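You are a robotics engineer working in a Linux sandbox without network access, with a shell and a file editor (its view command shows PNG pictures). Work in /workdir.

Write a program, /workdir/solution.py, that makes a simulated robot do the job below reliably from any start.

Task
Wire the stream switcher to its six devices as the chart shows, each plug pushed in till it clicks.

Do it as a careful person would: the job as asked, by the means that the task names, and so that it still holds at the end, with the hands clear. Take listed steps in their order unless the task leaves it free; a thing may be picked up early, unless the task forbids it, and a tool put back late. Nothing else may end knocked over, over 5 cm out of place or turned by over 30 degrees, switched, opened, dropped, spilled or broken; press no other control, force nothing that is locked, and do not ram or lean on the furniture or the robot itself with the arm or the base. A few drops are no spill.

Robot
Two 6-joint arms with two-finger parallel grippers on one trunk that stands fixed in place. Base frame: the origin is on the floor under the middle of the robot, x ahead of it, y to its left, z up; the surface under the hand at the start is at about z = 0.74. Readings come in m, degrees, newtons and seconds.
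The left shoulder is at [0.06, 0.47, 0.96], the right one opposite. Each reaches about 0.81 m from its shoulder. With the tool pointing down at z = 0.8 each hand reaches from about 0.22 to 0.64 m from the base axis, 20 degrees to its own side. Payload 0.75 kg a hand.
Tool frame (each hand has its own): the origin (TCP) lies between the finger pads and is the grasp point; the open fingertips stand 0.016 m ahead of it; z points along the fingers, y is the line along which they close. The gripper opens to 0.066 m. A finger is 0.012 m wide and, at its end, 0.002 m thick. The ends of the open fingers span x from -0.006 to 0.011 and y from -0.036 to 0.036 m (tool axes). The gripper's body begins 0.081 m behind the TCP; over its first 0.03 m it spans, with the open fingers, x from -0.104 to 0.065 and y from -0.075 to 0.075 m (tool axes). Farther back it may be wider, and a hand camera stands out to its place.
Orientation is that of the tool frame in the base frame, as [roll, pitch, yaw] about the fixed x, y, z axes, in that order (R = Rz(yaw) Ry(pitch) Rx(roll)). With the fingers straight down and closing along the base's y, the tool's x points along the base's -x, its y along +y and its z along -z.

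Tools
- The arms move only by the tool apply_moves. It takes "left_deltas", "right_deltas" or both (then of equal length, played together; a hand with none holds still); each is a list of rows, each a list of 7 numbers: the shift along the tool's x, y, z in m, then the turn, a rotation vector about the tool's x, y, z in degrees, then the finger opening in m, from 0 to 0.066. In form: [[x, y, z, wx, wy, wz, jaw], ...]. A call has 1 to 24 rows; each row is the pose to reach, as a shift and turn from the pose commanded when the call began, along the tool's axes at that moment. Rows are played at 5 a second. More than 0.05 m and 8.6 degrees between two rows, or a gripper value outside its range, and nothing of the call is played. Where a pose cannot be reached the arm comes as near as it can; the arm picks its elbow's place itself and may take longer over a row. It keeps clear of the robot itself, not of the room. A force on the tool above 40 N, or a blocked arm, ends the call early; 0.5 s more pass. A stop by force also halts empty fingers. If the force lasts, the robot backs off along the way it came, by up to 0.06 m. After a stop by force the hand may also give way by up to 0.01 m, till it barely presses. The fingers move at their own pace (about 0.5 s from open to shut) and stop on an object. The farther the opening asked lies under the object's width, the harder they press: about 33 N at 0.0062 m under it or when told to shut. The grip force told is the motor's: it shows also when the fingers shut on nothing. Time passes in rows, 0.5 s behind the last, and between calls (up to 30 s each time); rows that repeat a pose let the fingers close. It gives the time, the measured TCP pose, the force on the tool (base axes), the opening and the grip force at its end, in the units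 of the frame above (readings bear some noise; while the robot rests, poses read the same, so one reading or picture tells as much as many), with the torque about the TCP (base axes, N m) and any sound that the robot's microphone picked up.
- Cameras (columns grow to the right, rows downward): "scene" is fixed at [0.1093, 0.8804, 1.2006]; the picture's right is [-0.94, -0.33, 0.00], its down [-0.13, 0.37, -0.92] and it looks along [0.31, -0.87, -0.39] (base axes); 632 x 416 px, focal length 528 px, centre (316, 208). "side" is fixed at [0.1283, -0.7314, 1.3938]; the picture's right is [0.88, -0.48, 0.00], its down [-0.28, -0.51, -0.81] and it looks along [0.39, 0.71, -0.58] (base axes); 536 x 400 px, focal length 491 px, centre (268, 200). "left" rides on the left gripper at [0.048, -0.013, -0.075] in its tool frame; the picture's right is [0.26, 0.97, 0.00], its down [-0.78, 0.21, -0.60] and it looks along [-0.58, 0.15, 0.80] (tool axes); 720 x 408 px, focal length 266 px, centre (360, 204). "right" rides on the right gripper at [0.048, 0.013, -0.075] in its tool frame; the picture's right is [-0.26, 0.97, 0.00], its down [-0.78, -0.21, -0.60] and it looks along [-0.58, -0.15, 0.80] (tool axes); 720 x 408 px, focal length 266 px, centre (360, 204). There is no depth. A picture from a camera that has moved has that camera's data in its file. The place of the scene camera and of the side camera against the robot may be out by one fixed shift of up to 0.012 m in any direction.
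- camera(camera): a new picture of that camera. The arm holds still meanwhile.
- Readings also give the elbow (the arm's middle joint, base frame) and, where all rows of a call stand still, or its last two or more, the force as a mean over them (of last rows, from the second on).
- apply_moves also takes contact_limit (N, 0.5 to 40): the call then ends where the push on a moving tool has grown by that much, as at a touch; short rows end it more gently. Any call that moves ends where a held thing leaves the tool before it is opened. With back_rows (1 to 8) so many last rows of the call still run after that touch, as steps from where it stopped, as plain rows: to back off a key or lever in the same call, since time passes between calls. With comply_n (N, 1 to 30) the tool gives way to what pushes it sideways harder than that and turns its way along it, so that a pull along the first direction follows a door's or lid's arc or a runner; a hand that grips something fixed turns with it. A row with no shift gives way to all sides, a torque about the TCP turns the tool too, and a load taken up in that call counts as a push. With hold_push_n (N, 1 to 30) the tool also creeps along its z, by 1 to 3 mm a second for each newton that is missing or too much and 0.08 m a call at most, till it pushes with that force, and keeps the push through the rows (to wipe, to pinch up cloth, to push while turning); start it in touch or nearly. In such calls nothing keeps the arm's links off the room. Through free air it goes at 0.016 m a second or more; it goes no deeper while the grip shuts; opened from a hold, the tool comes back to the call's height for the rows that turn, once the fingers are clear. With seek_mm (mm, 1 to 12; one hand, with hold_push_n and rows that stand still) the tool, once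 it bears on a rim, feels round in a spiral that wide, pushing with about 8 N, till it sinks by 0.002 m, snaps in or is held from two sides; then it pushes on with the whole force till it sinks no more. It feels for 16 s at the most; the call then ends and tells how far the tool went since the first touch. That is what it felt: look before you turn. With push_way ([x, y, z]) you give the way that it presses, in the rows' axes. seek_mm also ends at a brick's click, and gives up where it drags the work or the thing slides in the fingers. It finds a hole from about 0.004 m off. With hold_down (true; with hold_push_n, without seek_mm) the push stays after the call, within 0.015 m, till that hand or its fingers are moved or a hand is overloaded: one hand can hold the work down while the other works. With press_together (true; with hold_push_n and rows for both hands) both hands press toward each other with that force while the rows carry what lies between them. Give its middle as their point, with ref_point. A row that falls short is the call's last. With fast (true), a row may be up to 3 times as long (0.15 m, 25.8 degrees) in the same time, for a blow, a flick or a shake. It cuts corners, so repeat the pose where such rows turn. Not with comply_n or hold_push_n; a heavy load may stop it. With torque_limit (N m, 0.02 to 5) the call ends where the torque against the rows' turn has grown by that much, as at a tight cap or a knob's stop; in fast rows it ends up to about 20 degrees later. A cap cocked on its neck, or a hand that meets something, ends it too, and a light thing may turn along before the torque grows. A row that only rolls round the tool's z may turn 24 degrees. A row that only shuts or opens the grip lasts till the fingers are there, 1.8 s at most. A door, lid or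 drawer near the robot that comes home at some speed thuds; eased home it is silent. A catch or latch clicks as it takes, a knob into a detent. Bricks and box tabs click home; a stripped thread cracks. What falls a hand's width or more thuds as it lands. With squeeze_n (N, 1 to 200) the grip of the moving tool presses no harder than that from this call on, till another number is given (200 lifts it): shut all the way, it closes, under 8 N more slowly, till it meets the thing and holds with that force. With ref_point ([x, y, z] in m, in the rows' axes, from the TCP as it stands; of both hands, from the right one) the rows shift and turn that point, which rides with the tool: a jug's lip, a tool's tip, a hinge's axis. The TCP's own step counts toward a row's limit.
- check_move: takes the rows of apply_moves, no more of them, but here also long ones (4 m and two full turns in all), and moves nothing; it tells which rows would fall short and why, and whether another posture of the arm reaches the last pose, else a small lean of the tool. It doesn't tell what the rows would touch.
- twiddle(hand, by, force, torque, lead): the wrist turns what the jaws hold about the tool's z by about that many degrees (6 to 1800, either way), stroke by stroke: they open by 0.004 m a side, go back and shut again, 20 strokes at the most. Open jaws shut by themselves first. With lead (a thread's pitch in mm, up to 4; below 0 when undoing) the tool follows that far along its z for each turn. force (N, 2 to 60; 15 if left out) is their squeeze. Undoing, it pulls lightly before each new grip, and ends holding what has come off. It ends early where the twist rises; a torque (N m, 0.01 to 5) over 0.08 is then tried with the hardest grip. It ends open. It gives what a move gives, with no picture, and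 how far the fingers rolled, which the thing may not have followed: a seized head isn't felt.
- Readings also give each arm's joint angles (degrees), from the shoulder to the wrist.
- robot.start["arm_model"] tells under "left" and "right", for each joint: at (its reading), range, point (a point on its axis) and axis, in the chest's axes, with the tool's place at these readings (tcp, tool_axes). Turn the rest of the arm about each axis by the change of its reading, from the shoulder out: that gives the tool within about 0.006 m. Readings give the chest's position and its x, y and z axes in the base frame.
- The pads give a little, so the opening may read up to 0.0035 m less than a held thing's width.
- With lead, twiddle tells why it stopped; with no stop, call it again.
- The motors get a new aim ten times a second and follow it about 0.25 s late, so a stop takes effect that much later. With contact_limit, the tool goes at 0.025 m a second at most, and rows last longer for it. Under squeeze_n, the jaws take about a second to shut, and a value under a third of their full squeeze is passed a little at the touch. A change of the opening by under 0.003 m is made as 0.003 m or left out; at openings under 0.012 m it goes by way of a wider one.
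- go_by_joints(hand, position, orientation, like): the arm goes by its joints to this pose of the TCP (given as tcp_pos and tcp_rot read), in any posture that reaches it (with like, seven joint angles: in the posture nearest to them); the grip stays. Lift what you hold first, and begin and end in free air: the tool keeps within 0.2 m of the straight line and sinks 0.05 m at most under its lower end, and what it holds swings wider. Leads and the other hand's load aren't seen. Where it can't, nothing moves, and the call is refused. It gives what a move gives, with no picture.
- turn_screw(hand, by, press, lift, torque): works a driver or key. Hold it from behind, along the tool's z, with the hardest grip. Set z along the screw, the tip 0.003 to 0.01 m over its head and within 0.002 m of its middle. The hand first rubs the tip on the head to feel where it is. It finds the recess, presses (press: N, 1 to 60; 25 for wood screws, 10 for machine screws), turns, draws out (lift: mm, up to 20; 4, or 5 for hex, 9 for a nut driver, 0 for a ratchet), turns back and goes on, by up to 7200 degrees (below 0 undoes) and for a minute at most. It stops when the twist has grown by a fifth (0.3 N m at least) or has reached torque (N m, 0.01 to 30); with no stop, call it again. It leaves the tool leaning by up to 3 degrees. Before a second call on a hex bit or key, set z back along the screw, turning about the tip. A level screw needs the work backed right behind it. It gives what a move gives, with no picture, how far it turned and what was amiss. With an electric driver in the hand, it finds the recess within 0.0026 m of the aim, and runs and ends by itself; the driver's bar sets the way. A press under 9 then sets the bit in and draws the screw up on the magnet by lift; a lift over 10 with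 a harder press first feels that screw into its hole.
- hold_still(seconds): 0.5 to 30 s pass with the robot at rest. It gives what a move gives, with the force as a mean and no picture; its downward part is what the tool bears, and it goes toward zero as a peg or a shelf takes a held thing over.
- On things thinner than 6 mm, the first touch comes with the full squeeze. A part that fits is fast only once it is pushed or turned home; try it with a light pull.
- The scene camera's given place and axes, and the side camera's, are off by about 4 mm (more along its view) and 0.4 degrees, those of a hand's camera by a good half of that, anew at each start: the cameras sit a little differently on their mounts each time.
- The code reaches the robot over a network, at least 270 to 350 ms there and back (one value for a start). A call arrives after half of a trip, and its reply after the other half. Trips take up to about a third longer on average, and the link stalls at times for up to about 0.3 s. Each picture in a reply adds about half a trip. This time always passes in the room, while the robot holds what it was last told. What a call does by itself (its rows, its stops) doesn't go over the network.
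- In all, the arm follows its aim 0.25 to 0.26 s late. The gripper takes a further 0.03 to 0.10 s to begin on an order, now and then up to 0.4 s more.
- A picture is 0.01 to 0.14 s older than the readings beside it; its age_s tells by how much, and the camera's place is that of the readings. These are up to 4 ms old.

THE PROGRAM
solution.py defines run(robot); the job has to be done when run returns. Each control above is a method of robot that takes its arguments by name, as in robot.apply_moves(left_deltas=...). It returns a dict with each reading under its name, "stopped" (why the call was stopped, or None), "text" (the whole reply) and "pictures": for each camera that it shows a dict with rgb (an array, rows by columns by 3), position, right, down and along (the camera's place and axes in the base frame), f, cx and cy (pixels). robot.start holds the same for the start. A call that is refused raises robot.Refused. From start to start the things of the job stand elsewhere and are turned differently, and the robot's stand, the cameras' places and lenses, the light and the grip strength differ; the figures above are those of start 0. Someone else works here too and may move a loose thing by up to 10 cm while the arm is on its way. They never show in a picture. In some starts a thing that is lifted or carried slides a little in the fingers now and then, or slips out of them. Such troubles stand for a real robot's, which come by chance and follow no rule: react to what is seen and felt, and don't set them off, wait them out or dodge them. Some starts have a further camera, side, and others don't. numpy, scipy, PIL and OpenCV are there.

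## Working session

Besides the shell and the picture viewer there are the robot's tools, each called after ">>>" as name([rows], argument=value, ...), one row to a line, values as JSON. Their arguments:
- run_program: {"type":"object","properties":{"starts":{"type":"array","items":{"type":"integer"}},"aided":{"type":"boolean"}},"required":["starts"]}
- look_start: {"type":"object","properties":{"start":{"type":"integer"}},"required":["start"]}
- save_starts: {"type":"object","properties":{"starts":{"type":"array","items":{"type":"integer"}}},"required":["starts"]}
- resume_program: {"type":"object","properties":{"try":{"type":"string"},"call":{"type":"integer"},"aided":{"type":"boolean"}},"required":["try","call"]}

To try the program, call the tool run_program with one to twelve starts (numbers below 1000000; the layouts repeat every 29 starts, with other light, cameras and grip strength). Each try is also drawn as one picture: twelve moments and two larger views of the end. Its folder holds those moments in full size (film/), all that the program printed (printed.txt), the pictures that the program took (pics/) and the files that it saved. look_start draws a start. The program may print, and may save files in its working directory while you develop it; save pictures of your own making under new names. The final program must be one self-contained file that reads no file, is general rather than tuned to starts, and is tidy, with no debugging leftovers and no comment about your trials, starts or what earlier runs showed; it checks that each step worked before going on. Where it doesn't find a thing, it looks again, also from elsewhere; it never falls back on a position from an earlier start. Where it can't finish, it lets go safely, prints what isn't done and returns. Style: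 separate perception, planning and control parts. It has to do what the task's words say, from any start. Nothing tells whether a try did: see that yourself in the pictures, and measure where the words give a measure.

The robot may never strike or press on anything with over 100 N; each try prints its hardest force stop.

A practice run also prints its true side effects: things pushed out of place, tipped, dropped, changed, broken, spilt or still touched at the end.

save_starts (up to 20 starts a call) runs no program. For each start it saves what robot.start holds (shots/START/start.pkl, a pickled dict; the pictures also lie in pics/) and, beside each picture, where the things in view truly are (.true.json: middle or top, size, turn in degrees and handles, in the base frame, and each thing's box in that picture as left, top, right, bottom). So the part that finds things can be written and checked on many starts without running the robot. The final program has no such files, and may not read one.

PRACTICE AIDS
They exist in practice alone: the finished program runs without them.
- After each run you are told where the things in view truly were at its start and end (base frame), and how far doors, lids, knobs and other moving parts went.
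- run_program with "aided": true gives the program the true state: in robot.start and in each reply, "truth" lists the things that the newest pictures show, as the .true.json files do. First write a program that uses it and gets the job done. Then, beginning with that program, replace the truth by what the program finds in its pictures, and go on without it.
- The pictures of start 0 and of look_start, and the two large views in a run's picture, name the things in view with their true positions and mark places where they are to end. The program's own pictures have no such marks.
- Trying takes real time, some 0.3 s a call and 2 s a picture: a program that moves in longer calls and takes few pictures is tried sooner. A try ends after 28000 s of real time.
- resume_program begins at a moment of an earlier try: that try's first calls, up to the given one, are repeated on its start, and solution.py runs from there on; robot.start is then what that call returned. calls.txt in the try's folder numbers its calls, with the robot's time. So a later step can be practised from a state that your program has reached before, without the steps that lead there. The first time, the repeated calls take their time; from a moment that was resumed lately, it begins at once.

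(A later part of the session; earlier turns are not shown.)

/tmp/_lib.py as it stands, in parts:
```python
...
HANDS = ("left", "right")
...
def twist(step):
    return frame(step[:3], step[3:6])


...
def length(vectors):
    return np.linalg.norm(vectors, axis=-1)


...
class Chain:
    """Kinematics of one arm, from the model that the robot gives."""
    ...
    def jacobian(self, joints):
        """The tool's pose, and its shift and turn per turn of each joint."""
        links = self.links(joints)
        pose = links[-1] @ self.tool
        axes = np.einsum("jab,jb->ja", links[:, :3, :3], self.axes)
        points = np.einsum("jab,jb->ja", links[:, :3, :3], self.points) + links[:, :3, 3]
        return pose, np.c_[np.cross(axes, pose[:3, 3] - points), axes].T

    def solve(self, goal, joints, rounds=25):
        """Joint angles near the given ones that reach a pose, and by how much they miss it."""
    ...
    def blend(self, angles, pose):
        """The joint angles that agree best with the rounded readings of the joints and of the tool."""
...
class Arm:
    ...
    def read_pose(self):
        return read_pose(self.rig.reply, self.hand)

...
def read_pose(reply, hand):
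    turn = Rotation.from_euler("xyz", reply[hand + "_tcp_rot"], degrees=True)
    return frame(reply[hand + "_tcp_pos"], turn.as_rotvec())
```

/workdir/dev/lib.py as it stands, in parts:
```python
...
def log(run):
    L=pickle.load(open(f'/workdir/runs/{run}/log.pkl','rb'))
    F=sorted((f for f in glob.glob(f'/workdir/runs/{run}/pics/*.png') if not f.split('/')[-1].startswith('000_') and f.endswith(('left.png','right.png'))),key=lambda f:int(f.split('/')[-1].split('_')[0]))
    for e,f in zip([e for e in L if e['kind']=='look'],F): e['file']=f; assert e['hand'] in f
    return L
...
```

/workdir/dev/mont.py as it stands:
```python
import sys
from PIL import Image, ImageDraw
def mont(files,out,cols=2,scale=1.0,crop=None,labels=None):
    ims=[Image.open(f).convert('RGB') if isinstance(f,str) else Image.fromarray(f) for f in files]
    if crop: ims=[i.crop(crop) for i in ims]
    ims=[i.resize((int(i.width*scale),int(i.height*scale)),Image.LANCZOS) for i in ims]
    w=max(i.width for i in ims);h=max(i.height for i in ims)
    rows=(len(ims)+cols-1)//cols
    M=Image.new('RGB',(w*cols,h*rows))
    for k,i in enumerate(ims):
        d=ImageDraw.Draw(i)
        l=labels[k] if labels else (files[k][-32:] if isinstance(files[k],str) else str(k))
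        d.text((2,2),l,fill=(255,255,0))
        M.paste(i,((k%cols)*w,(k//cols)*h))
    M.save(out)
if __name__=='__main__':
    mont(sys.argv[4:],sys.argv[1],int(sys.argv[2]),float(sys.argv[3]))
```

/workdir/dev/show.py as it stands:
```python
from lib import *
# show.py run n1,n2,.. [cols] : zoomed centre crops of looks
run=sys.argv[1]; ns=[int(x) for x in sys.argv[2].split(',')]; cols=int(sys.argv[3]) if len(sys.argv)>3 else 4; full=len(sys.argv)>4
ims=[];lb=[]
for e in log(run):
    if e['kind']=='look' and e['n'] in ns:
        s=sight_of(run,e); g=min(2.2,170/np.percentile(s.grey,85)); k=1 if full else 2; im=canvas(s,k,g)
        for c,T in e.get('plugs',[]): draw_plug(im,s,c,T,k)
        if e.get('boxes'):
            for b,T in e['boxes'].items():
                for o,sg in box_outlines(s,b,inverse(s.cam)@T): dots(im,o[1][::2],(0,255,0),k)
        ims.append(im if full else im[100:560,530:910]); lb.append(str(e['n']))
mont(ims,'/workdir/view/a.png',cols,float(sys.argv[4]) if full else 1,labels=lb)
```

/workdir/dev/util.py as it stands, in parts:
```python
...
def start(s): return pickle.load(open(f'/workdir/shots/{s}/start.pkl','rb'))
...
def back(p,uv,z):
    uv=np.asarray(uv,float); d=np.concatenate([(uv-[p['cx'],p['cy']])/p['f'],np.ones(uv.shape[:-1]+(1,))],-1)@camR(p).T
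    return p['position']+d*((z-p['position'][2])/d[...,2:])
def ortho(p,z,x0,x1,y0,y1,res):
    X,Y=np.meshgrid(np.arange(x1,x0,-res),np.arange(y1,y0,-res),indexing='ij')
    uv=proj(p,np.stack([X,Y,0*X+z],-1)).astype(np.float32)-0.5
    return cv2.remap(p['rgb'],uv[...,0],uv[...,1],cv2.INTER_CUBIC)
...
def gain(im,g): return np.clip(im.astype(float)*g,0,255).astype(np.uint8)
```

View /workdir/view/a.png

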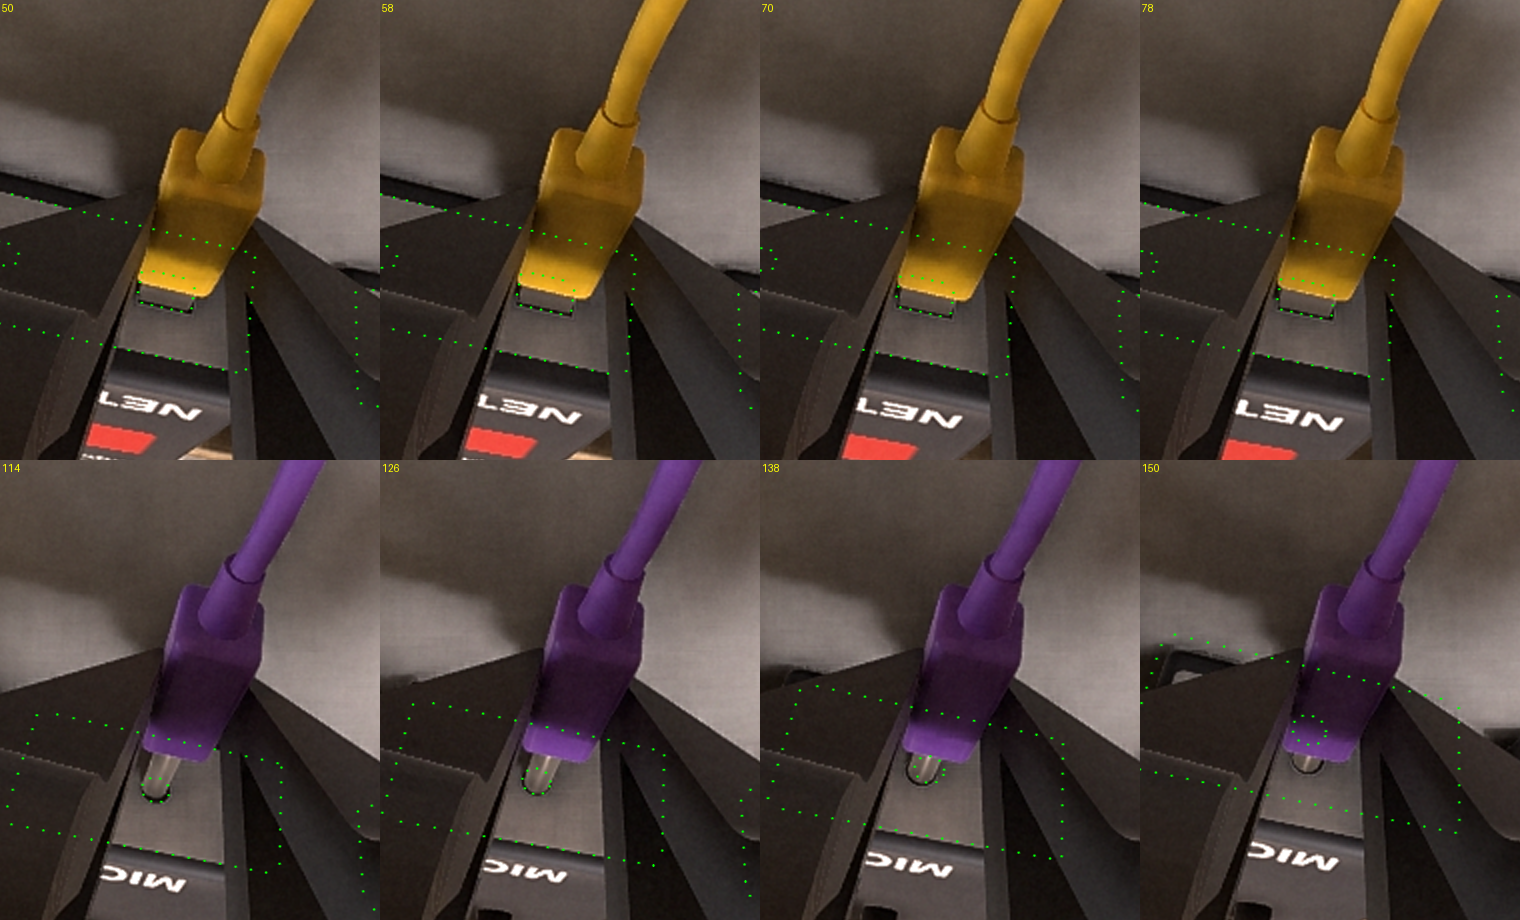

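```bash
cd /workdir; awk '/===== purple/,/===== green/' runs/013_start17/dbg.txt | grep -B1 -E "push|eased|near" | grep -v "^--" | paste - - | sed 's/held \[/held[/; s/ box.*held//; s/  */ /g; s/\t/ /; s/w0.01..//; s/t[0-9.]* [lr] \[[^]]*\]//' | cut -c1-130; cd dev; cat > t16.py <<'EOF'
from lib import *
rows=[]
for run in sys.argv[1:]:
    LL=log(run); st=start(int(run.split('start')[1]))
    for h in HANDS:
        ch=Chain(st,h); A=[];T=[];W=[]
        for i,e in enumerate(LL[:-2]):
            if e['kind']!='call' or h+'_deltas' not in e['args'] or e['reply']['stopped'] or not LL[i+1].get('tag','').startswith('push'): continue
            nx=next(x for x in LL[i+1:] if x['kind']=='call')
            r=e['reply']; q=ch.blend(np.radians(r[h+'_joint angles']),read_pose(r,h)); J=ch.jacobian(q)[1]
            lead=ch.solve(nx['aim'][h],q)[0]-q
            f=np.array(r[h+'_contact_force']); A.append(np.degrees(lead)); T.append(-J.T@np.r_[f,r[h+'_moment']])
        if len(A)<5: continue
        A=np.array(A);T=np.array(T)
        print(run,h,'K',np.array([57.3/np.polyfit(T[:,j],A[:,j],1)[0] for j in range(6)]).round(0),'off',np.array([np.polyfit(T[:,j],A[:,j],1)[1] for j in range(6)]).round(2),'range',np.ptp(T,axis=0).round(1))
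EOF
python3 t16.py 013_start0 013_start17
```

```text
 #110  F[-8.7, 4.4, 3.0]   near 111 [-4.2 -1.9 1.8] [-0.6 1.5 -0.1][-9.4 0.4 19.9] [179.6 -23. 178.6] 0.81
 #114  F[-6.3, 4.9, 2.9]    near 115 [-2.9 1.4 0.9] [-0.2 0. -0.3][-9.2 0.1 19.5] [179. -23.9 179.2] 0.94
 #118  F[-7.3, 4.5, 2.7]    near 119 [-3.7 -0.5 0.3] [ 0.2 -1.2 -0.2][-9. -0. 19.] [179.3 -23.8 179.4] 0.98
 #122  F[-8.6, 4.1, 2.2]    near 123 [-2.3 -0.8 -0.8] [-0.3 0.3 0.1][-9.2 -0.1 19.4] [178.9 -23.8 179.7] 0.83
 #126  F[-9.3, 4.0, 2.7]    push 0 127 [4.6 0.1 0.8] [0.3 0.2 0.2][-9. -0.1 19.1] [179.1 -23.8 179.6] 0.96
 #128  F[-8.0, 3.7, 2.3]    push 0 129 [6.1 0.1 0.4] [0.4 0.5 0.4][-8.9 -0.1 19.1] [179.2 -24.3 179.6] 0.9
 #130  F[-8.0, 4.0, 3.0]    push 0 131 [ 8.3 -0.1 0.5] [ 0.3 -0.2 0.3][-9.1 -0.1 19.2] [179.2 -23.7 179.7] 0.89
 #132  F[-8.7, 4.3, 2.6]    push 0 133 [9.9 0.1 0.4] [0.3 0.3 0.1][-9.1 -0.1 19.3] [179.2 -23.9 179.7] 0.9
 #134  F[-9.3, 4.1, 3.5]    push 0 135 [10.5 -0.1 0.5] [0.4 0.1 0.1][-9.1 -0. 19.3] [179.4 -23.5 179.7] 0.94
 #136  F[-8.1, 2.3, 3.7]    push 2 137 [11.8 -0.4 0.5] [0.2 0.3 0.2][-9.1 -0.1 19.3] [179.4 -23.7 179.8] 1.0
 #138  F[-15.0, 5.5, 4.4]    push 2 139 [12.3 -0.4 0.4] [0.4 0.1 0.1][-9.3 -0. 19.6] [179.5 -23.6 179.9] 0.96
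 #140  F[-11.9, 4.1, 1.5]    push 4 141 [15.6 -0.2 0.6] [-0.1 -0.4 0.2][-9.4 -0.1 19.6] [179.4 -23.2 179.9] 0.94
 #142  F[-14.2, 5.0, 1.8]    push 4 143 [17.6 -0.7 0.6] [-0.3 0. 0.2][-9.1 -0.1 19.2] [179.4 -23.6 179.9] 0.98
 #144  F[-17.2, 5.7, 3.4]    push 4 145 [18. -0.6 0.7] [-0.3 0.3 0.1][-9.2 -0.1 19.3] [179.3 -23.7 179.9] 0.96
 #146  F[-18.4, 7.1, 3.3]    push 6 147 [19.4 -0.4 0.9] [-0.2 -0.4 -0.1][-9.3 -0.1 19.4] [ 179.3 -23.2 -179.9] 0.94
 #148  F[-23.0, 8.5, 5.0]    push 6 149 [19.8 -0.6 0.2] [-0.1 0.6 0.3][-9.2 -0.1 19.3] [ 179.4 -23.7 -180. ] 0.96
 #150  F[-17.7, 3.6, 4.9]    push 8 151 [19.8 -0.6 0.2] [0. 0.7 0.1][-9.1 -0.1 19.2] [ 179.4 -23.9 -180. ] 0.94
 #152  F[-16.2, 3.0, -0.3]    push 10 153 [24.2 -0.7 0.9] [-0.6 -0.6 0.3][-9.1 -0.1 19. ] [179.4 -23.4 179.9] 0.96
 #154  F[-20.0, 5.7, -1.6]  ['heard: snap']  push 10 155 [29.3 -0.1 1. ] [-0.8 -0.6 0.5][-9. -0.1 18.8] [179.4 -23.5 179.8] 0.93
 #156  F[-28.6, 9.8, 4.2]    push 10 157 [29.6 -0.4 0.6] [-0.5 -0.1 0.3][-8.9 -0.1 18.8] [179.3 -23.6 179.9] 0.98
 #158  F[-31.8, 10.1, 4.9]    push 12 159 [29.8 -0.5 0.5] [-0.5 0.5 0.2][-8.9 -0.1 18.8] [179.3 -24.1 179.9] 0.94
 #160  F[-29.5, 7.2, 5.3]    push 14 161 [29.8 -0.6 0.4] [-0.4 0.8 0.2][-8.8 -0.2 18.8] [179.4 -24.3 179.9] 0.92
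 #162  F[-28.9, 5.6, 7.9]    push 16 163 [29.6 -0.3 0.6] [-0.3 0.4 0.5][-8.7 -0.1 18.6] [179.5 -24.1 180. ] 0.94
 #164  F[-33.4, 6.1, 7.7]    push 18 165 [29.7 -0.4 0.1] [-0.4 0.3 0.1][-8.6 -0.2 18.5] [179.6 -23.9 179.9] 0.94
 #166  F[-34.6, 5.7, 7.6]   push 20 167 [29.4 -0.2 0.3] [-0.5 0.3 0.3][-8.4 -0.2 18.1] [179.9 -23.9 179.9] 0.96
 #169  F[-6.1, 2.6, -1.7]    eased 170 [29.3 -0.5 0.7] [-0. -0.1 0.4][-8. -0.2 18. ] [-180. -23.6 179.9] 1.0
 #196  F[-7.9, -3.8, 2.9]    near 197 [-3.1 1.6 2.8] [ 0.6 -0.1 0.2][-9.8 -0.4 23.8] [-177.4 -22.9 179.3] 1.0
 #200  F[-8.5, -4.1, 1.9]    near 201 [-2.7 1.3 0.6] [ 0.2 -0.1 -0. ][-9.7 -0.3 23.7] [-177.4 -23.1 179.3] 1.0
 #204  F[-8.6, -3.6, 2.7]    near 205 [-2.4 -0.2 0.2] [ 0.1 0.2 -0.4][-9.7 -0.3 23.7] [-177.6 -23. 179.3] 1.0
 #208  F[-8.6, -4.3, 2.0]    near 209 [-2.8 0.5 0. ] [ 0. -0. -0.2][-9.6 -0.3 23.6] [-177.7 -22.9 179.5] 1.0
 #212  F[-12.7, -4.4, 3.7]    push 0 213 [ 4.8 -0.1 -0.4] [-0.3 0.2 -0.3][-9.6 -0.3 23.4] [-177.9 -22.9 179.5] 1.0
 #214  F[-11.3, -4.3, 3.6]    push 0 215 [ 5. -0.1 -0.5] [-0.4 0.4 -0.3][-9.6 -0.3 23.5] [-178. -23.1 179.5] 1.0
 #216  F[-12.8, -4.2, 3.9]    push 2 217 [ 5.5 -0.4 -0.1] [-0.3 0.3 -0.2][-9.6 -0.3 23.4] [-178.1 -23. 179.5] 1.0
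 #218  F[-13.1, -3.6, 0.6]    push 4 219 [ 8.5 -0. -0.3] [ 0. 0.2 -0.2][-9.5 -0.2 23.3] [-178.1 -23.3 179.6] 1.0
 #220  F[-17.1, -3.8, 4.0]    push 4 221 [ 9.2 -0.2 -0.2] [ 0.2 0.3 -0.1][-9.4 -0.2 23.2] [-178.1 -23.4 179.6] 1.0
 #222  F[-15.1, -4.9, 3.7]    push 6 223 [10.3 -0.1 -0.6] [ 0.2 0.2 -0. ][-9.4 -0.2 23.3] [-178.1 -23.4 179.6] 1.0
 #224  F[-19.5, -4.6, 4.8]    push 8 225 [10.6 -0.1 -0.6] [ 0.2 0.3 -0. ][-9.4 -0.2 23.2] [-178.1 -23.5 179.6] 1.0
 #226  F[-24.8, -5.6, 4.4]    push 10 227 [11.1 0.1 -0.6] [ 0.5 0.4 -0.2][-9.4 -0.2 23.2] [-178.1 -23.6 179.6] 1.0
 #228  F[-19.6, -3.9, 2.7]  ['heard: snap']  push 12 229 [15. -0.1 0.4] [0.7 0.1 0. ][-9.2 -0.1 23. ] [-178. -23.9 179.6] 1.0
 #230  F[-32.5, -7.4, 4.9]    push 12 231 [15. -0.1 0.3] [0.7 0.2 0. ][-9.1 -0.1 22.9] [-178. -24. 179.6] 1.0
 #232  F[-32.5, -6.0, 7.3]    push 14 233 [14.6 -0.1 -0.1] [ 0.7 0.2 -0.1][-9.1 -0.1 22.9] [-178. -23.9 179.5] 1.0
 #234  F[-34.1, -5.3, 4.7]    push 16 235 [14.5 -0. 0.1] [ 0.7 0.2 -0.1][-9. -0.1 22.7] [-178. -24. 179.6] 1.0
 #236  F[-1.9, 0.2, 1.7]    push 18 237 [14.5 -0.1 0. ] [ 0.6 -0.2 -0.1][-9.1 -0.1 22.6] [-178. -23.5 179.6] 1.0
 #238  F[-9.4, -2.5, -0.4]    push 20 239 [14.6 -0.1 0.2] [ 0.6 -0.1 0.1][-9.1 -0.1 22.5] [-178. -23.5 179.6] 1.0
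 #240  F[-9.3, -2.4, -1.3]    push 22 241 [14.5 -0.1 0.3] [ 0.6 -0. 0. ][-9.1 -0.1 22.5] [-178.1 -23.5 179.6] 1.0
 #242  F[-11.1, -1.5, -0.6]    push 24 243 [14.3 -0.3 0.4] [ 0.7 0. -0.1][-9. -0.1 22.5] [-178. -23.6 179.6] 1.0
 #244  F[-9.9, 1.0, 1.1]    push 26 245 [14.3 -0.3 0.4] [ 0.8 0.1 -0. ][-9. -0.1 22.5] [-178. -23.7 179.6] 1.0
 #246  F[0.4, -0.3, 0.8]  ['heard: pop']  eased 247 [-12.3 5.1 -13.5] [-1.9 -0.3 -0.3][-9.6 -0.3 21.4] [-178.7 -19.5 -179.1] 0.83
013_start0 left K [   95.   407.   301.    56.   130. -2243.] off [-0.58 -0.44 -0.51  0.17  0.42 -0.01] range [2.2 4.5 8.5 1.1 3.8 0.1]
013_start0 right K [ 77. 215. 266.  51. 102.  48.] off [-0.39 -0.65 -0.56  0.75  1.11 -0.61] range [3.1 4.  8.8 1.2 3.8 0.3]
013_start17 left K [ 85. 230. 229.  40.  84. -16.] off [-0.29 -0.38 -0.29 -0.07  0.74  0.34] range [5.2 4.8 8.5 1.6 4.4 0.1]
013_start17 right K [ 172.  342. 9439.  110. -281.   67.] off [-1.59 -0.69 -2.58 -0.86 -2.65 -0.01] range [ 3.9  4.1 11.2  1.6  4.8  0.3]
```

```bash
cd /workdir/dev; cat > t17.py <<'EOF'
from lib import *
L=log(sys.argv[1])
for e in L:
    if e['kind']=='call' and e['n'] in map(int,sys.argv[2].split(',')):
        print(e['n'],[l for l in e['reply']['text'].split('\n') if not l.startswith(('left','chest','right_j','right_el','right j'))], [k for k in e['reply'] if not k.startswith(('left','right','chest'))], e['reply'].get('heard'))
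EOF
python3 t17.py 013_start17 228,234,236; python3 show.py 013_start0 251,253,255,291 2 0.9;  awk '/===== green/,/near/' ../runs/013_start17/dbg.txt | cut -c1-200;  awk '/===== green/,/near/' ../runs/013_start0/dbg.txt | cut -c1-200
```

```text
228 ['time: 289.8', 'right_tcp_pos: [0.5466, -0.272, 0.783]', 'right_tcp_rot: [-178.0, 24.8, -176.4]', 'right_contact_force: [-19.6, -3.9, 2.7]', 'right_moment: [-0.37, 0.54, 0.0]', 'right_gripper_width: 0.0108', 'right_grasp_force: 33.1', 'heard: snap', 'stops so far: 1, the hardest at 40 N'] ['stopped', 'text', 'time', 'heard', 'stops so far'] snap
234 ['time: 295.2', 'right_tcp_pos: [0.547, -0.2719, 0.7827]', 'right_tcp_rot: [-178.0, 24.8, -176.5]', 'right_contact_force: [-34.1, -5.3, 4.7]', 'right_moment: [-0.19, 0.36, -0.11]', 'right_gripper_width: 0.0108', 'right_grasp_force: 33.7', 'stops so far: 1, the hardest at 40 N'] ['stopped', 'text', 'time', 'stops so far'] None
236 ['time: 297.5', 'right_tcp_pos: [0.5466, -0.2717, 0.7826]', 'right_tcp_rot: [-177.9, 24.7, -176.4]', 'right_contact_force: [-1.9, 0.2, 1.7]', 'right_moment: [-0.13, 0.21, -0.03]', 'right_gripper_width: 0.0108', 'right_grasp_force: 33.2', 'stops so far: 1, the hardest at 40 N'] ['stopped', 'text', 'time', 'stops so far'] None
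===== green switcher
  #258 t325.1 r [ 363.5 -105.4  804.9] F[-5.0, -8.6, 1.2] w0.033  
hover 259 [ 441.9 -135.7  743.9] [ -1.3  -1.4 -24.9] 0.9772727272727273 1.0
  #260 t327.2 r [ 382.9 -111.2  763.2] F[-0.5, -0.1, 3.2] w0.033  
low 261 [ 441.7 -136.1  744.5] [ -2.8  -1.5 -25.5] 0.98 1.0
  #262 t328.8 r [ 385.1 -112.1  757.6] F[-7.3, -3.4, 14.4] w0.0318  
  #263 t329.8 r [ 385.4 -111.8  757.5] F[-14.5, -11.9, 20.9] w0.0313  
  #264 t330.9 r [ 385.7 -111.3  757.4] F[-17.8, -16.2, 26.2] w0.0305  
  #265 t331.9 r [ 385.7 -111.2  757.4] F[-17.0, -16.5, 25.3] w0.0305  
settle False [ 37.5  -1.6 -17. ] [ 1.6  3.2 -1.7]
  #266 t333.1 r [ 390.1 -101.7  757.1] F[-5.5, -2.3, 13.9] w0.0029  
shut 267 guess [-51.  -10.6  36. ] [ 179.8  -24.9 -178.2] fit [-51.  -10.6  36. ] [ 179.8  -24.9 -178.2] 0.0 0.020833333333333332 0.0029
  #268 t335.7 r [354.7 -95.7 779.9] F[1.3, 3.5, -5.3] w0.0029  
lift 269 moved in hand [ 0. -0. -0.] [ 0.  0. -0.] 0.0 0.02 {'swi': 1.0, 'spe': 1.0}
  #270 t338.1 r [407.7 -57.  780.7] F[-6.9, -8.3, 2.1] w0.0029  
carried 271 moved in hand [ 0. -0. -0.] [0. 0. 0.] 0.0 0.02 {'swi': 0.95, 'mic': 0.5, 'pow': 0.98}
  #272 t341.3 r [429.1 -47.6 768.3] F[-9.7, -9.9, 10.8] w0.0029  
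    near 273 [-44.6  22.5 -11.3] [-0.3  4.6  1.5] box [538.7  35.2   3.8] 0.93 held [-51.  -10.6  36. ] [ 179.8  -24.9 -178.2] 0.0
===== green switcher
  #238 t302.7 r [ 488.  -119.5  830.1] F[-5.3, -6.4, 3.1] w0.033  
hover 239 [ 525.4 -123.9  746.1] [ 0.1  1.1 -5. ] 1.0 1.0
  #240 t304.9 r [ 505.9 -117.3  786.4] F[-8.3, -7.0, 1.3] w0.033  
low 241 [ 525.7 -124.3  745.6] [-0.4  0.6 -4.8] 0.9012345679012346 1.0
  #242 t306.4 r [ 509.5 -119.9  762.1] F[-7.4, -7.7, 2.3] w0.033  
  #243 t307.4 r [ 510.7 -119.4  769.9] F[8.6, 7.9, -4.5] w0.033  
  #244 t308.4 r [ 507.4 -122.6  766.5] F[2.5, 2.5, -0.1] w0.033  
  #245 t309.5 r [ 511.8 -120.1  769.1] F[-6.0, -7.4, 3.0] w0.033  
settle False [-9.4  3.  -5.3] [-0.7 -1.2 -0.7]
  #246 t310.7 r [ 512.4 -118.7  769.1] F[-4.6, -4.7, 2.2] w0.0117  
shut 247 guess [-0.8 -4.9 26.7] [ 178.9  -29.3 -178.7] fit [-0.  -4.5 26.4] [ 178.   -29.  -174.5] 0.25333333333333335 0.8552631578947368 0.0117
  #248 t313.0 r [ 516.3 -116.3  816.5] F[-1.1, 0.1, -5.4] w0.0117  
lift 249 moved in hand [ 0.7  4.7 -0.5] [0.8 0.4 6.8] 0.92 0.76 {'swi': 1.0, 'mon': 1.0, 'spe': 0.8, 'pow': 1.0}
  #250 t315.0 r [500.1 -70.2 822.5] F[-7.1, -10.9, 1.4] w0.0117  
carried 251 moved in hand [-1.   0.5  0.8] [-1.1  1.6  0.3] 0.9 0.75 {'swi': 1.0, 'mon': 1.0, 'spe': 0.76, 'pow': 1.0}
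  #252 t318.2 r [525.3 -68.1 802.8] F[-10.3, -11.1, 2.6] w0.0117  
    near 253 [-0.7  6.6 18.2] [ 1.2 -2.6  0.3] box [552.2  30.1  -1.3] 1.0 held [-0.5  0.7 26.2] [-178.3  -29.6  177.1] 0.97
```

View /workdir/view/a.png

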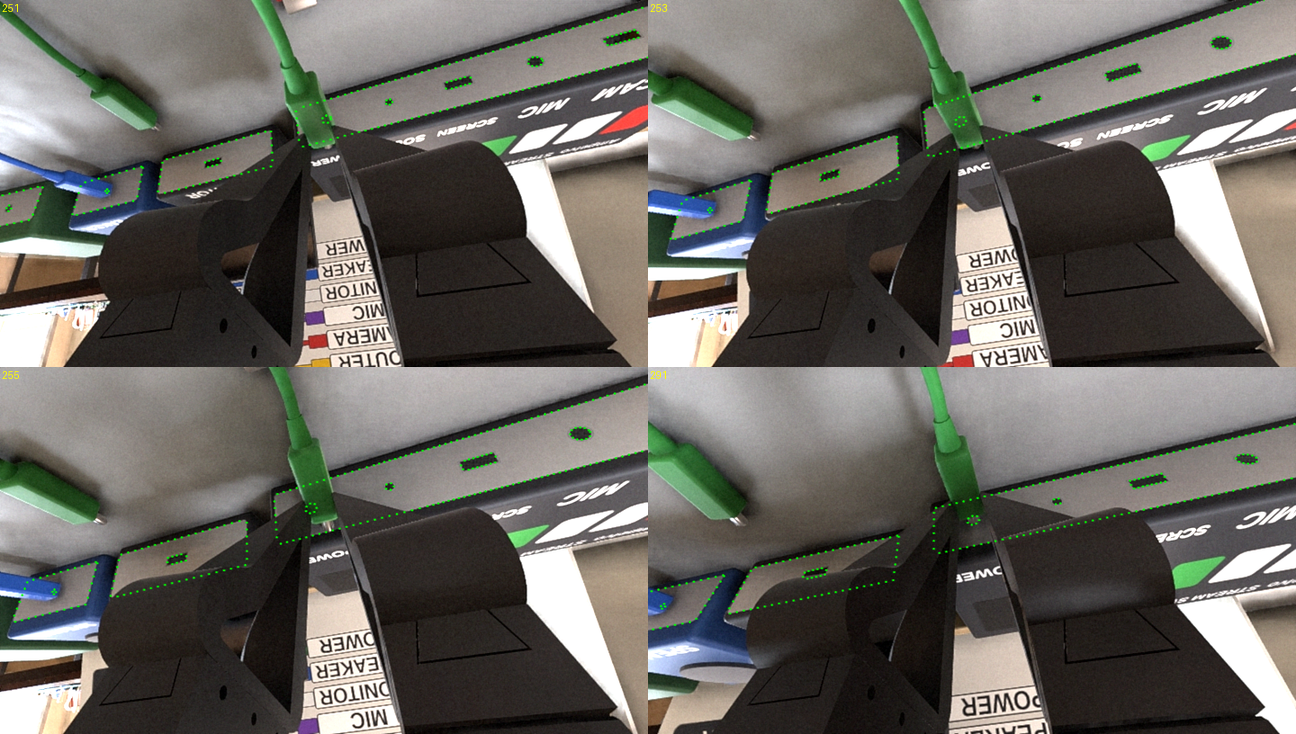

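```bash
cd /workdir/dev; python3 - <<'EOF'
from lib import *
ims=[]
for s in (0,17,3,8):
    st=start(s); p=st['pictures'].get('side') or st['pictures']['scene']; 
    im=st['pictures']['scene']['rgb'][120:400,0:340]; ims.append(cv2.resize(gain(im,1.6),None,fx=2.2,fy=2.2,interpolation=cv2.INTER_CUBIC))
mont(ims,'/workdir/view/a.png',2,1)
EOF
```

```text
(no output)
```

View /workdir/view/a.png

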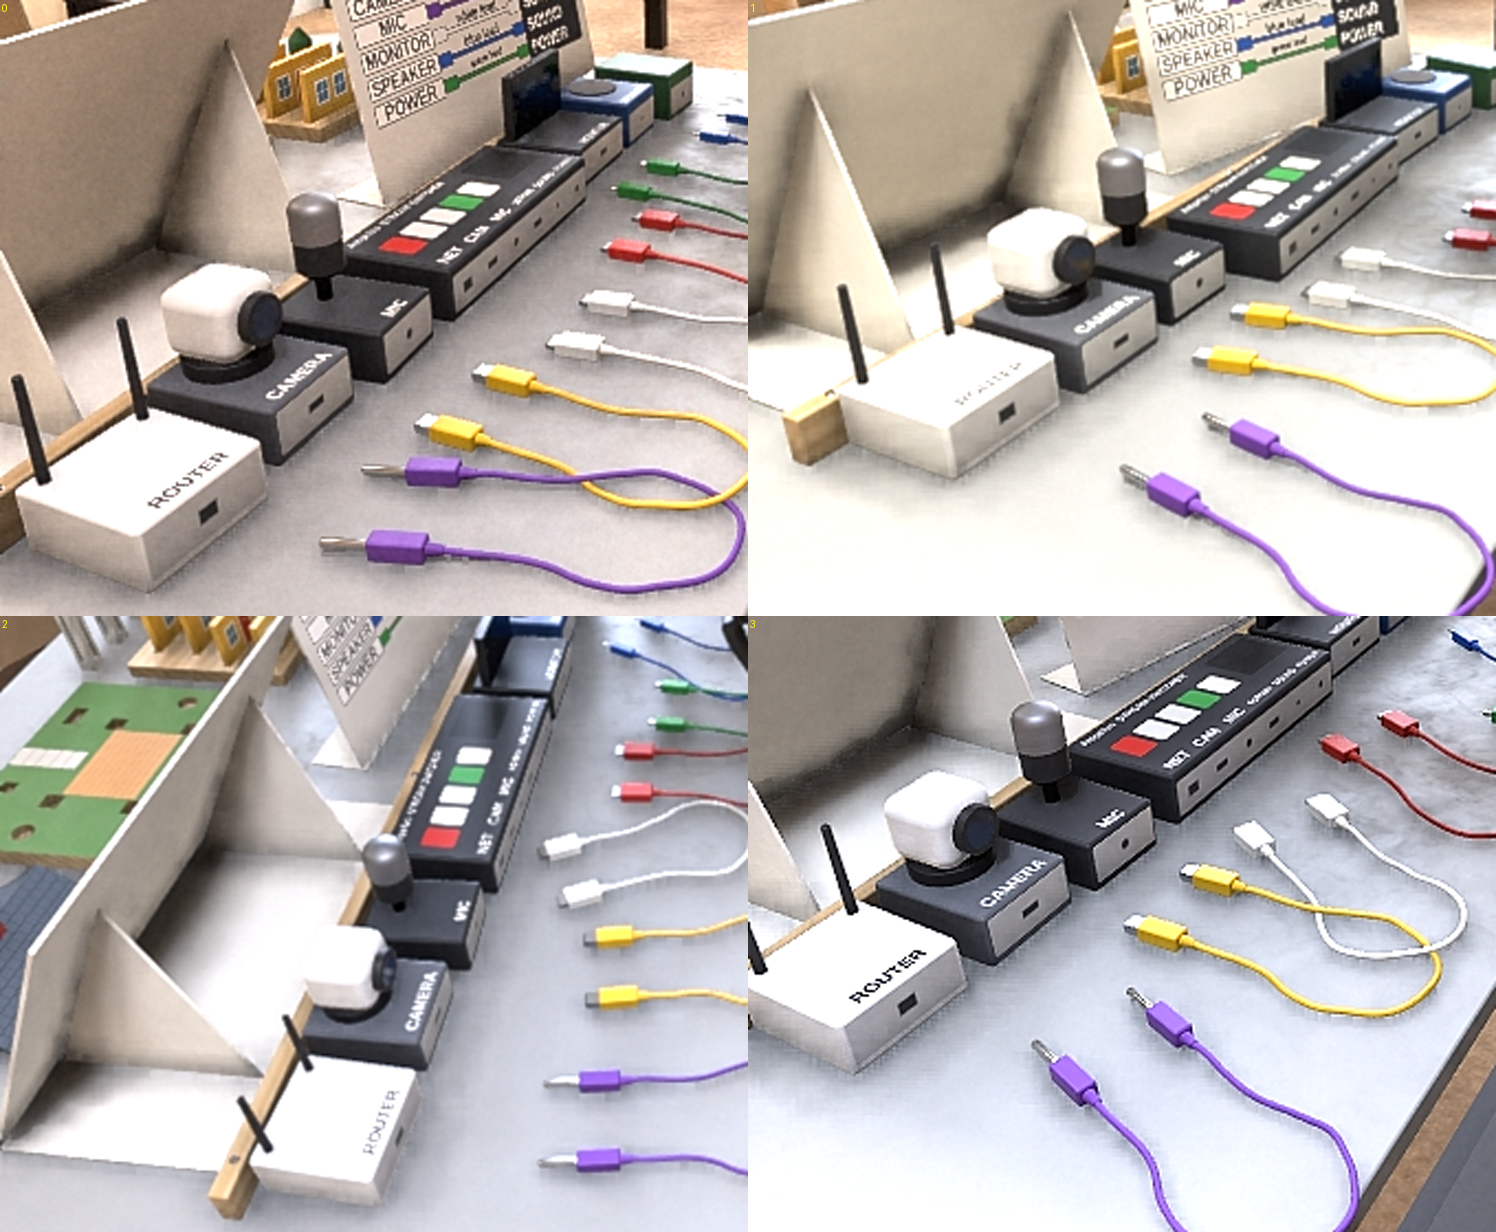

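```bash
cd /workdir/dev; ls ../shots | tr '\n' ' '; ls ../shots/0 ../shots/0/pics; python3 -c "
import json;d=json.load(open('/workdir/shots/0/pics/000_scene.true.json'));print(str(d)[:900])"; cat > t18.py <<'EOF'
from lib import *
from util import proj, back
out={}
for s in range(29):
    st=start(s); p=dict(st['pictures']['scene']); tr=json.load(open(f'/workdir/shots/{s}/pics/000_scene.true.json'))
    tr=tr if isinstance(tr,list) else list(tr.values())[0]
    P=[t for t in tr if 'plug' in t['name']]
    X=np.array([t['middle'] for t in P]); U=np.array([[(t['box'][0]+t['box'][2])/2,(t['box'][1]+t['box'][3])/2] for t in P])
    B=back(p,U,X[:,2:]); d=np.median((X-B)[abs(X[:,1])<0.25],0)
    hsv=cv2.cvtColor(p['rgb'].astype(np.float32),cv2.COLOR_RGB2HSV); m=((abs((hsv[...,0]+180)%360-180)<14)&(hsv[...,1]>0.45)).astype(np.uint8)
    n,lab,stt,c=cv2.connectedComponentsWithStats(m); C=back(p,c+0.5,0.787)+d
    ok=(C[:,0]>0.54)&(C[:,0]<0.66)&(C[:,1]>-0.02)&(C[:,1]<0.25)&(stt[:,4]>25)&(stt[:,4]<400)
    k=np.flatnonzero(ok); k=k[np.argmax(stt[k,4])]
    out[s]=C[k,:2]
print({k:(v*1e3).round().astype(int).tolist() for k,v in out.items()})
pickle.dump(out,open('/tmp/btn.pkl','wb'))
EOF
python3 t18.py
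```

```text
0 1 10 11 12 13 14 15 16 17 18 19 2 20 21 22 23 24 25 26 27 28 3 4 5 6 7 8 9 ../shots/0:
pics
start.pkl

../shots/0/pics:
000_left.json
000_left.png
000_left.true.json
000_right.json
000_right.png
000_right.true.json
000_scene.json
000_scene.png
000_scene.true.json
000_side.json
000_side.png
000_side.true.json
{'time_s': 0.0, 'things': [{'name': 'yellow lead', 'centre': [0.346, 0.283, 0.744], 'corners': [[0.286, 0.322, 0.746], [0.28, 0.258, 0.744], [0.437, 0.241, 0.747], [0.442, 0.31, 0.746]], 'top_z': 0.747, 'box': [222, 296, 345, 352]}, {'name': 'yellow plug', 'centre': [0.47, 0.308, 0.746], 'size': [0.016, 0.013, 0.057], 'yaw': -94.0, 'tilt': 90, 'foot_top_z': [0.74, 0.753], 'box': [188, 308, 224, 326]}, {'name': 'yellow plug', 'centre': [0.465, 0.238, 0.746], 'size': [0.016, 0.013, 0.057], 'yaw': -94.0, 'tilt': 90, 'foot_top_z': [0.74, 0.753], 'box': [214, 286, 248, 301]}, {'name': 'red lead', 'centre': [0.343, -0.02, 0.743], 'corners': [[0.286, 0.02, 0.742], [0.277, -0.048, 0.742], [0.436, -0.057, 0.746], [0.438, 0.013, 0.746]], 'top_z': 0.746, 'box': [299, 221, 391, 253]}, {'name': 'red plug', 'centre': [0.464, 0.012, 0.746], 'size': [0.02, 0.012, 0.053], 'yaw': -92.0, 'tilt': 90, 'foot_Traceback (most recent call last):
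  File "/workdir/dev/t18.py", line 7, in <module>
    P=[t for t in tr if 'plug' in t['name']]
                  ^^
TypeError: 'float' object is not iterable
```

```bash
cd /workdir/dev; sed -i "s/tr=tr if isinstance(tr,list) else list(tr.values())\[0\]/tr=tr['things']/; s/t\['middle'\]/t['centre']/" t18.py; python3 t18.py; for r in 008_start0 008_start3 008_start8 008_start17 013_start0 013_start17; do python3 - <<EOF
from lib import *
L=[e for e in log('$r') if e['kind']=='look' and e['boxes']]; b=L[min(9,len(L)-1)]['boxes']; print('$r',{k[:3]:(v[:2,3]*1e3).round().astype(int).tolist() for k,v in b.items()})
EOF
done
```

```text
008_start0 {'swi': [572, 54], 'rou': [564, 460], 'cam': [576, 344], 'mic': [570, 243]}
008_start3 {'swi': [550, 33], 'rou': [563, 438], 'cam': [564, 324], 'mic': [556, 221]}
008_start8 {'swi': [551, 29], 'rou': [572, 432], 'cam': [567, 319], 'mic': [556, 224]}
008_start17 {'swi': [544, 41], 'rou': [567, 440], 'cam': [562, 334], 'mic': [568, 234]}
013_start0 {'swi': [552, 32], 'rou': [560, 439], 'cam': [567, 323], 'mic': [557, 221], 'mon': [563, -173], 'spe': [561, -283], 'pow': [546, -380]}
013_start17 {'swi': [539, 35], 'rou': [566, 434], 'cam': [560, 328], 'mic': [565, 228], 'mon': [562, -167], 'spe': [562, -277], 'pow': [543, -379]}Traceback (most recent call last):
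  File "/workdir/dev/t18.py", line 8, in <module>
    X=np.array([t['centre'] for t in P]); U=np.array([[(t['box'][0]+t['box'][2])/2,(t['box'][1]+t['box'][3])/2] for t in P])
                                                        ~^^^^^^^
KeyError: 'box'
```

```bash
cd /workdir/dev; sed -i "s/if 'plug' in t\['name'\]\]/if 'plug' in t['name'] and 'box' in t]/" t18.py; python3 t18.py
```

```text
Traceback (most recent call last):
  File "/workdir/dev/t18.py", line 13, in <module>
    k=np.flatnonzero(ok); k=k[np.argmax(stt[k,4])]
                              ~~~~~~~~~^^^^^^^^^^
ValueError: attempt to get argmax of an empty sequence
```

```bash
cd /workdir/dev; sed -i "s/k=np.flatnonzero(ok); k=k/k=np.flatnonzero(ok)\n    if not len(k): continue\n    k=k/; s/(stt\[:,4\]<400)/(stt[:,4]<900)/" t18.py; python3 t18.py
```

```text
{0: [612, 141], 1: [594, 41], 2: [607, 42], 3: [610, 141], 4: [584, 137], 5: [607, 41], 6: [595, 133], 8: [611, 137], 9: [601, 142], 10: [587, 141], 11: [597, 191], 12: [609, 140], 13: [608, 41], 14: [593, 41], 15: [583, 142], 16: [590, 145], 17: [597, 139], 18: [617, 136], 19: [611, 141], 20: [558, 93], 21: [563, 89], 23: [556, 152], 24: [550, 245], 25: [590, 242], 26: [607, 43], 27: [606, 141], 28: [609, 145]}
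```

```bash
cd /workdir/dev; cat > t19.py <<'EOF'
from lib import *
ALL=[]
for run in ('008_start3','008_start8','009_start0','009_start17','013_start0','013_start17'):
    LL=[e for e in log(run) if e['kind']=='call']; st=start(int(run.split('start')[1]))
    for h in HANDS:
        ch=Chain(st,h); R=[]; ok=False; qp=None
        for i,e in enumerate(LL[:-1]):
            r=e['reply']; q=ch.blend(np.radians(r[h+'_joint angles']),read_pose(r,h))
            if e['control']=='go_by_joints' and e['args']['hand']==h: ok=True
            if h+'_deltas' in e['args']:
                if r['stopped'] or 'hold_push_n' in e['args'] or length(r[h+'_contact_force'])>14: ok=False
                rows=np.array(e['args'][h+'_deltas'])
                if ok and length(rows[-1,:3])>0.008 or ok and len(rows)>4:
                    aim=LL[i+1]['aim'][h]; qa=ch.solve(aim,q)[0]
                    prev=e['aim'][h]@twist(np.r_[rows[-3,:3],np.radians(rows[-3,3:6])]) if len(rows)>2 else e['aim'][h]
                    way=qa-ch.solve(prev,q)[0]
                    R.append(np.c_[np.degrees(qa-q),ch.jacobian(q)[1][2],np.degrees(way),np.degrees(q-qp)])
            qp=q
        if len(R)<8: continue
        R=np.array(R); ALL.append(R); s=''
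        for j in range(6):
            k=(abs(R[:,j,2])>0.1)&(abs(R[:,j,3])>0.5); A=np.c_[R[k,j,1] if j in(1,2,4,3) else np.ones(k.sum()),np.sign(R[k,j,2])]
            c=np.linalg.lstsq(A,R[k,j,0],rcond=None)[0]; s+=f' | {c[0]:.2f} {c[1]:.2f} ±{(R[k,j,0]-A@c).std():.2f}'
        print(run,h,len(R),s)
R=np.vstack(ALL)
for j in range(6):
    k=(abs(R[:,j,2])>0.1)&(abs(R[:,j,3])>0.5); A=np.c_[R[k,j,1],np.ones(k.sum()),np.sign(R[k,j,2]),np.tanh(R[k,j,2]/2)]
    c=np.linalg.lstsq(A,R[k,j,0],rcond=None)[0]; print(j,c.round(2),(R[k,j,0]-A@c).std().round(2),'lever',R[k,j,1].mean().round(2),R[k,j,1].std().round(2))
EOF
python3 t19.py
```

```text
008_start3 left 26  | 0.00 0.29 ±0.13 | 2.08 0.62 ±0.22 | 2.24 0.55 ±0.15 | 6.27 0.23 ±0.40 | 6.43 0.07 ±0.15 | 0.11 0.47 ±0.36
008_start3 right 10  | -0.00 0.18 ±0.25 | 1.84 0.76 ±0.24 | 2.46 0.73 ±0.24 | 1.97 0.24 ±0.18 | 0.74 0.37 ±0.20 | 0.03 0.37 ±0.34
008_start8 left 26  | -0.02 0.25 ±0.18 | 2.29 0.68 ±0.24 | 2.09 0.57 ±0.34 | 2.65 0.25 ±0.17 | 5.22 0.21 ±0.30 | -0.01 0.44 ±0.28
008_start8 right 10  | -0.01 0.30 ±0.14 | 2.33 0.54 ±0.27 | 1.95 0.45 ±0.40 | -2.45 0.34 ±0.11 | 1.08 0.07 ±0.29 | -0.00 0.40 ±0.29
009_start0 left 35  | 0.01 0.27 ±0.10 | 2.10 0.72 ±0.15 | 1.80 0.63 ±0.34 | 4.88 0.49 ±0.42 | 3.32 0.20 ±0.26 | 0.21 0.48 ±0.50
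009_start17 left 33  | -0.03 0.23 ±0.13 | 2.10 0.70 ±0.13 | 2.01 0.60 ±0.28 | -0.54 1.09 ±3.13 | 3.17 0.15 ±0.27 | 0.87 1.10 ±2.92
013_start0 left 15  | -0.04 0.20 ±0.18 | 2.21 0.71 ±0.26 | 1.54 0.64 ±0.29 | 4.56 0.47 ±0.29 | 3.14 0.14 ±0.24 | 0.16 0.60 ±0.29
013_start0 right 18  | -0.02 0.31 ±0.22 | 2.42 0.64 ±0.28 | 2.84 0.52 ±0.30 | -7.27 0.24 ±0.54 | -7.32 0.26 ±0.30 | -0.54 0.31 ±0.63
013_start17 left 15  | -0.01 0.26 ±0.10 | 2.07 0.76 ±0.12 | 1.97 0.72 ±0.15 | 2.20 0.25 ±0.25 | 2.93 0.19 ±0.27 | 0.04 0.43 ±0.12
013_start17 right 24  | -0.02 0.20 ±0.13 | 1.83 0.67 ±0.15 | 2.24 0.55 ±0.26 | 4.57 -0.01 ±0.31 | 0.93 0.19 ±0.27 | -0.03 0.21 ±0.37
0 [ 0.   -0.01  0.36 -0.13] 0.16 lever 0.0 0.0
1 [2.52 0.18 0.64 0.07] 0.23 lever -0.45 0.07
2 [2.8  0.18 0.32 0.32] 0.29 lever -0.28 0.03
3 [-17.38  -0.74  -0.4    1.2 ] 1.3 lever -0.03 0.02
4 [ 1.8   0.09 -0.08  0.38] 0.26 lever -0.02 0.03
5 [7810.96    0.1    -0.08    0.68] 1.19 lever 0.0 0.0
```

```bash
cd /workdir/dev; python3 - <<'EOF'
from lib import *
from util import ortho
ims=[]
for s in (0,17,20,24):
    st=start(s); p=st['pictures']['scene']; im=np.ascontiguousarray(gain(ortho(p,0.745,0.1,0.72,-0.6,0.7,0.0018),1.2))
    for x in (0.2,0.3,0.4,0.5,0.6): r=int((0.72-x)/0.0018); im[r,::4]=(255,255,0); cv2.putText(im,str(x),(2,r),0,0.4,(255,255,0))
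    for y in (-0.4,-0.2,0,0.2,0.4): c=int((0.7-y)/0.0018); im[::4,c]=(255,255,0); cv2.putText(im,str(y),(c,335),0,0.4,(255,255,0))
    ims.append(im)
mont(ims,'/workdir/view/a.png',2,1)
EOF
```

```text
(no output)
```

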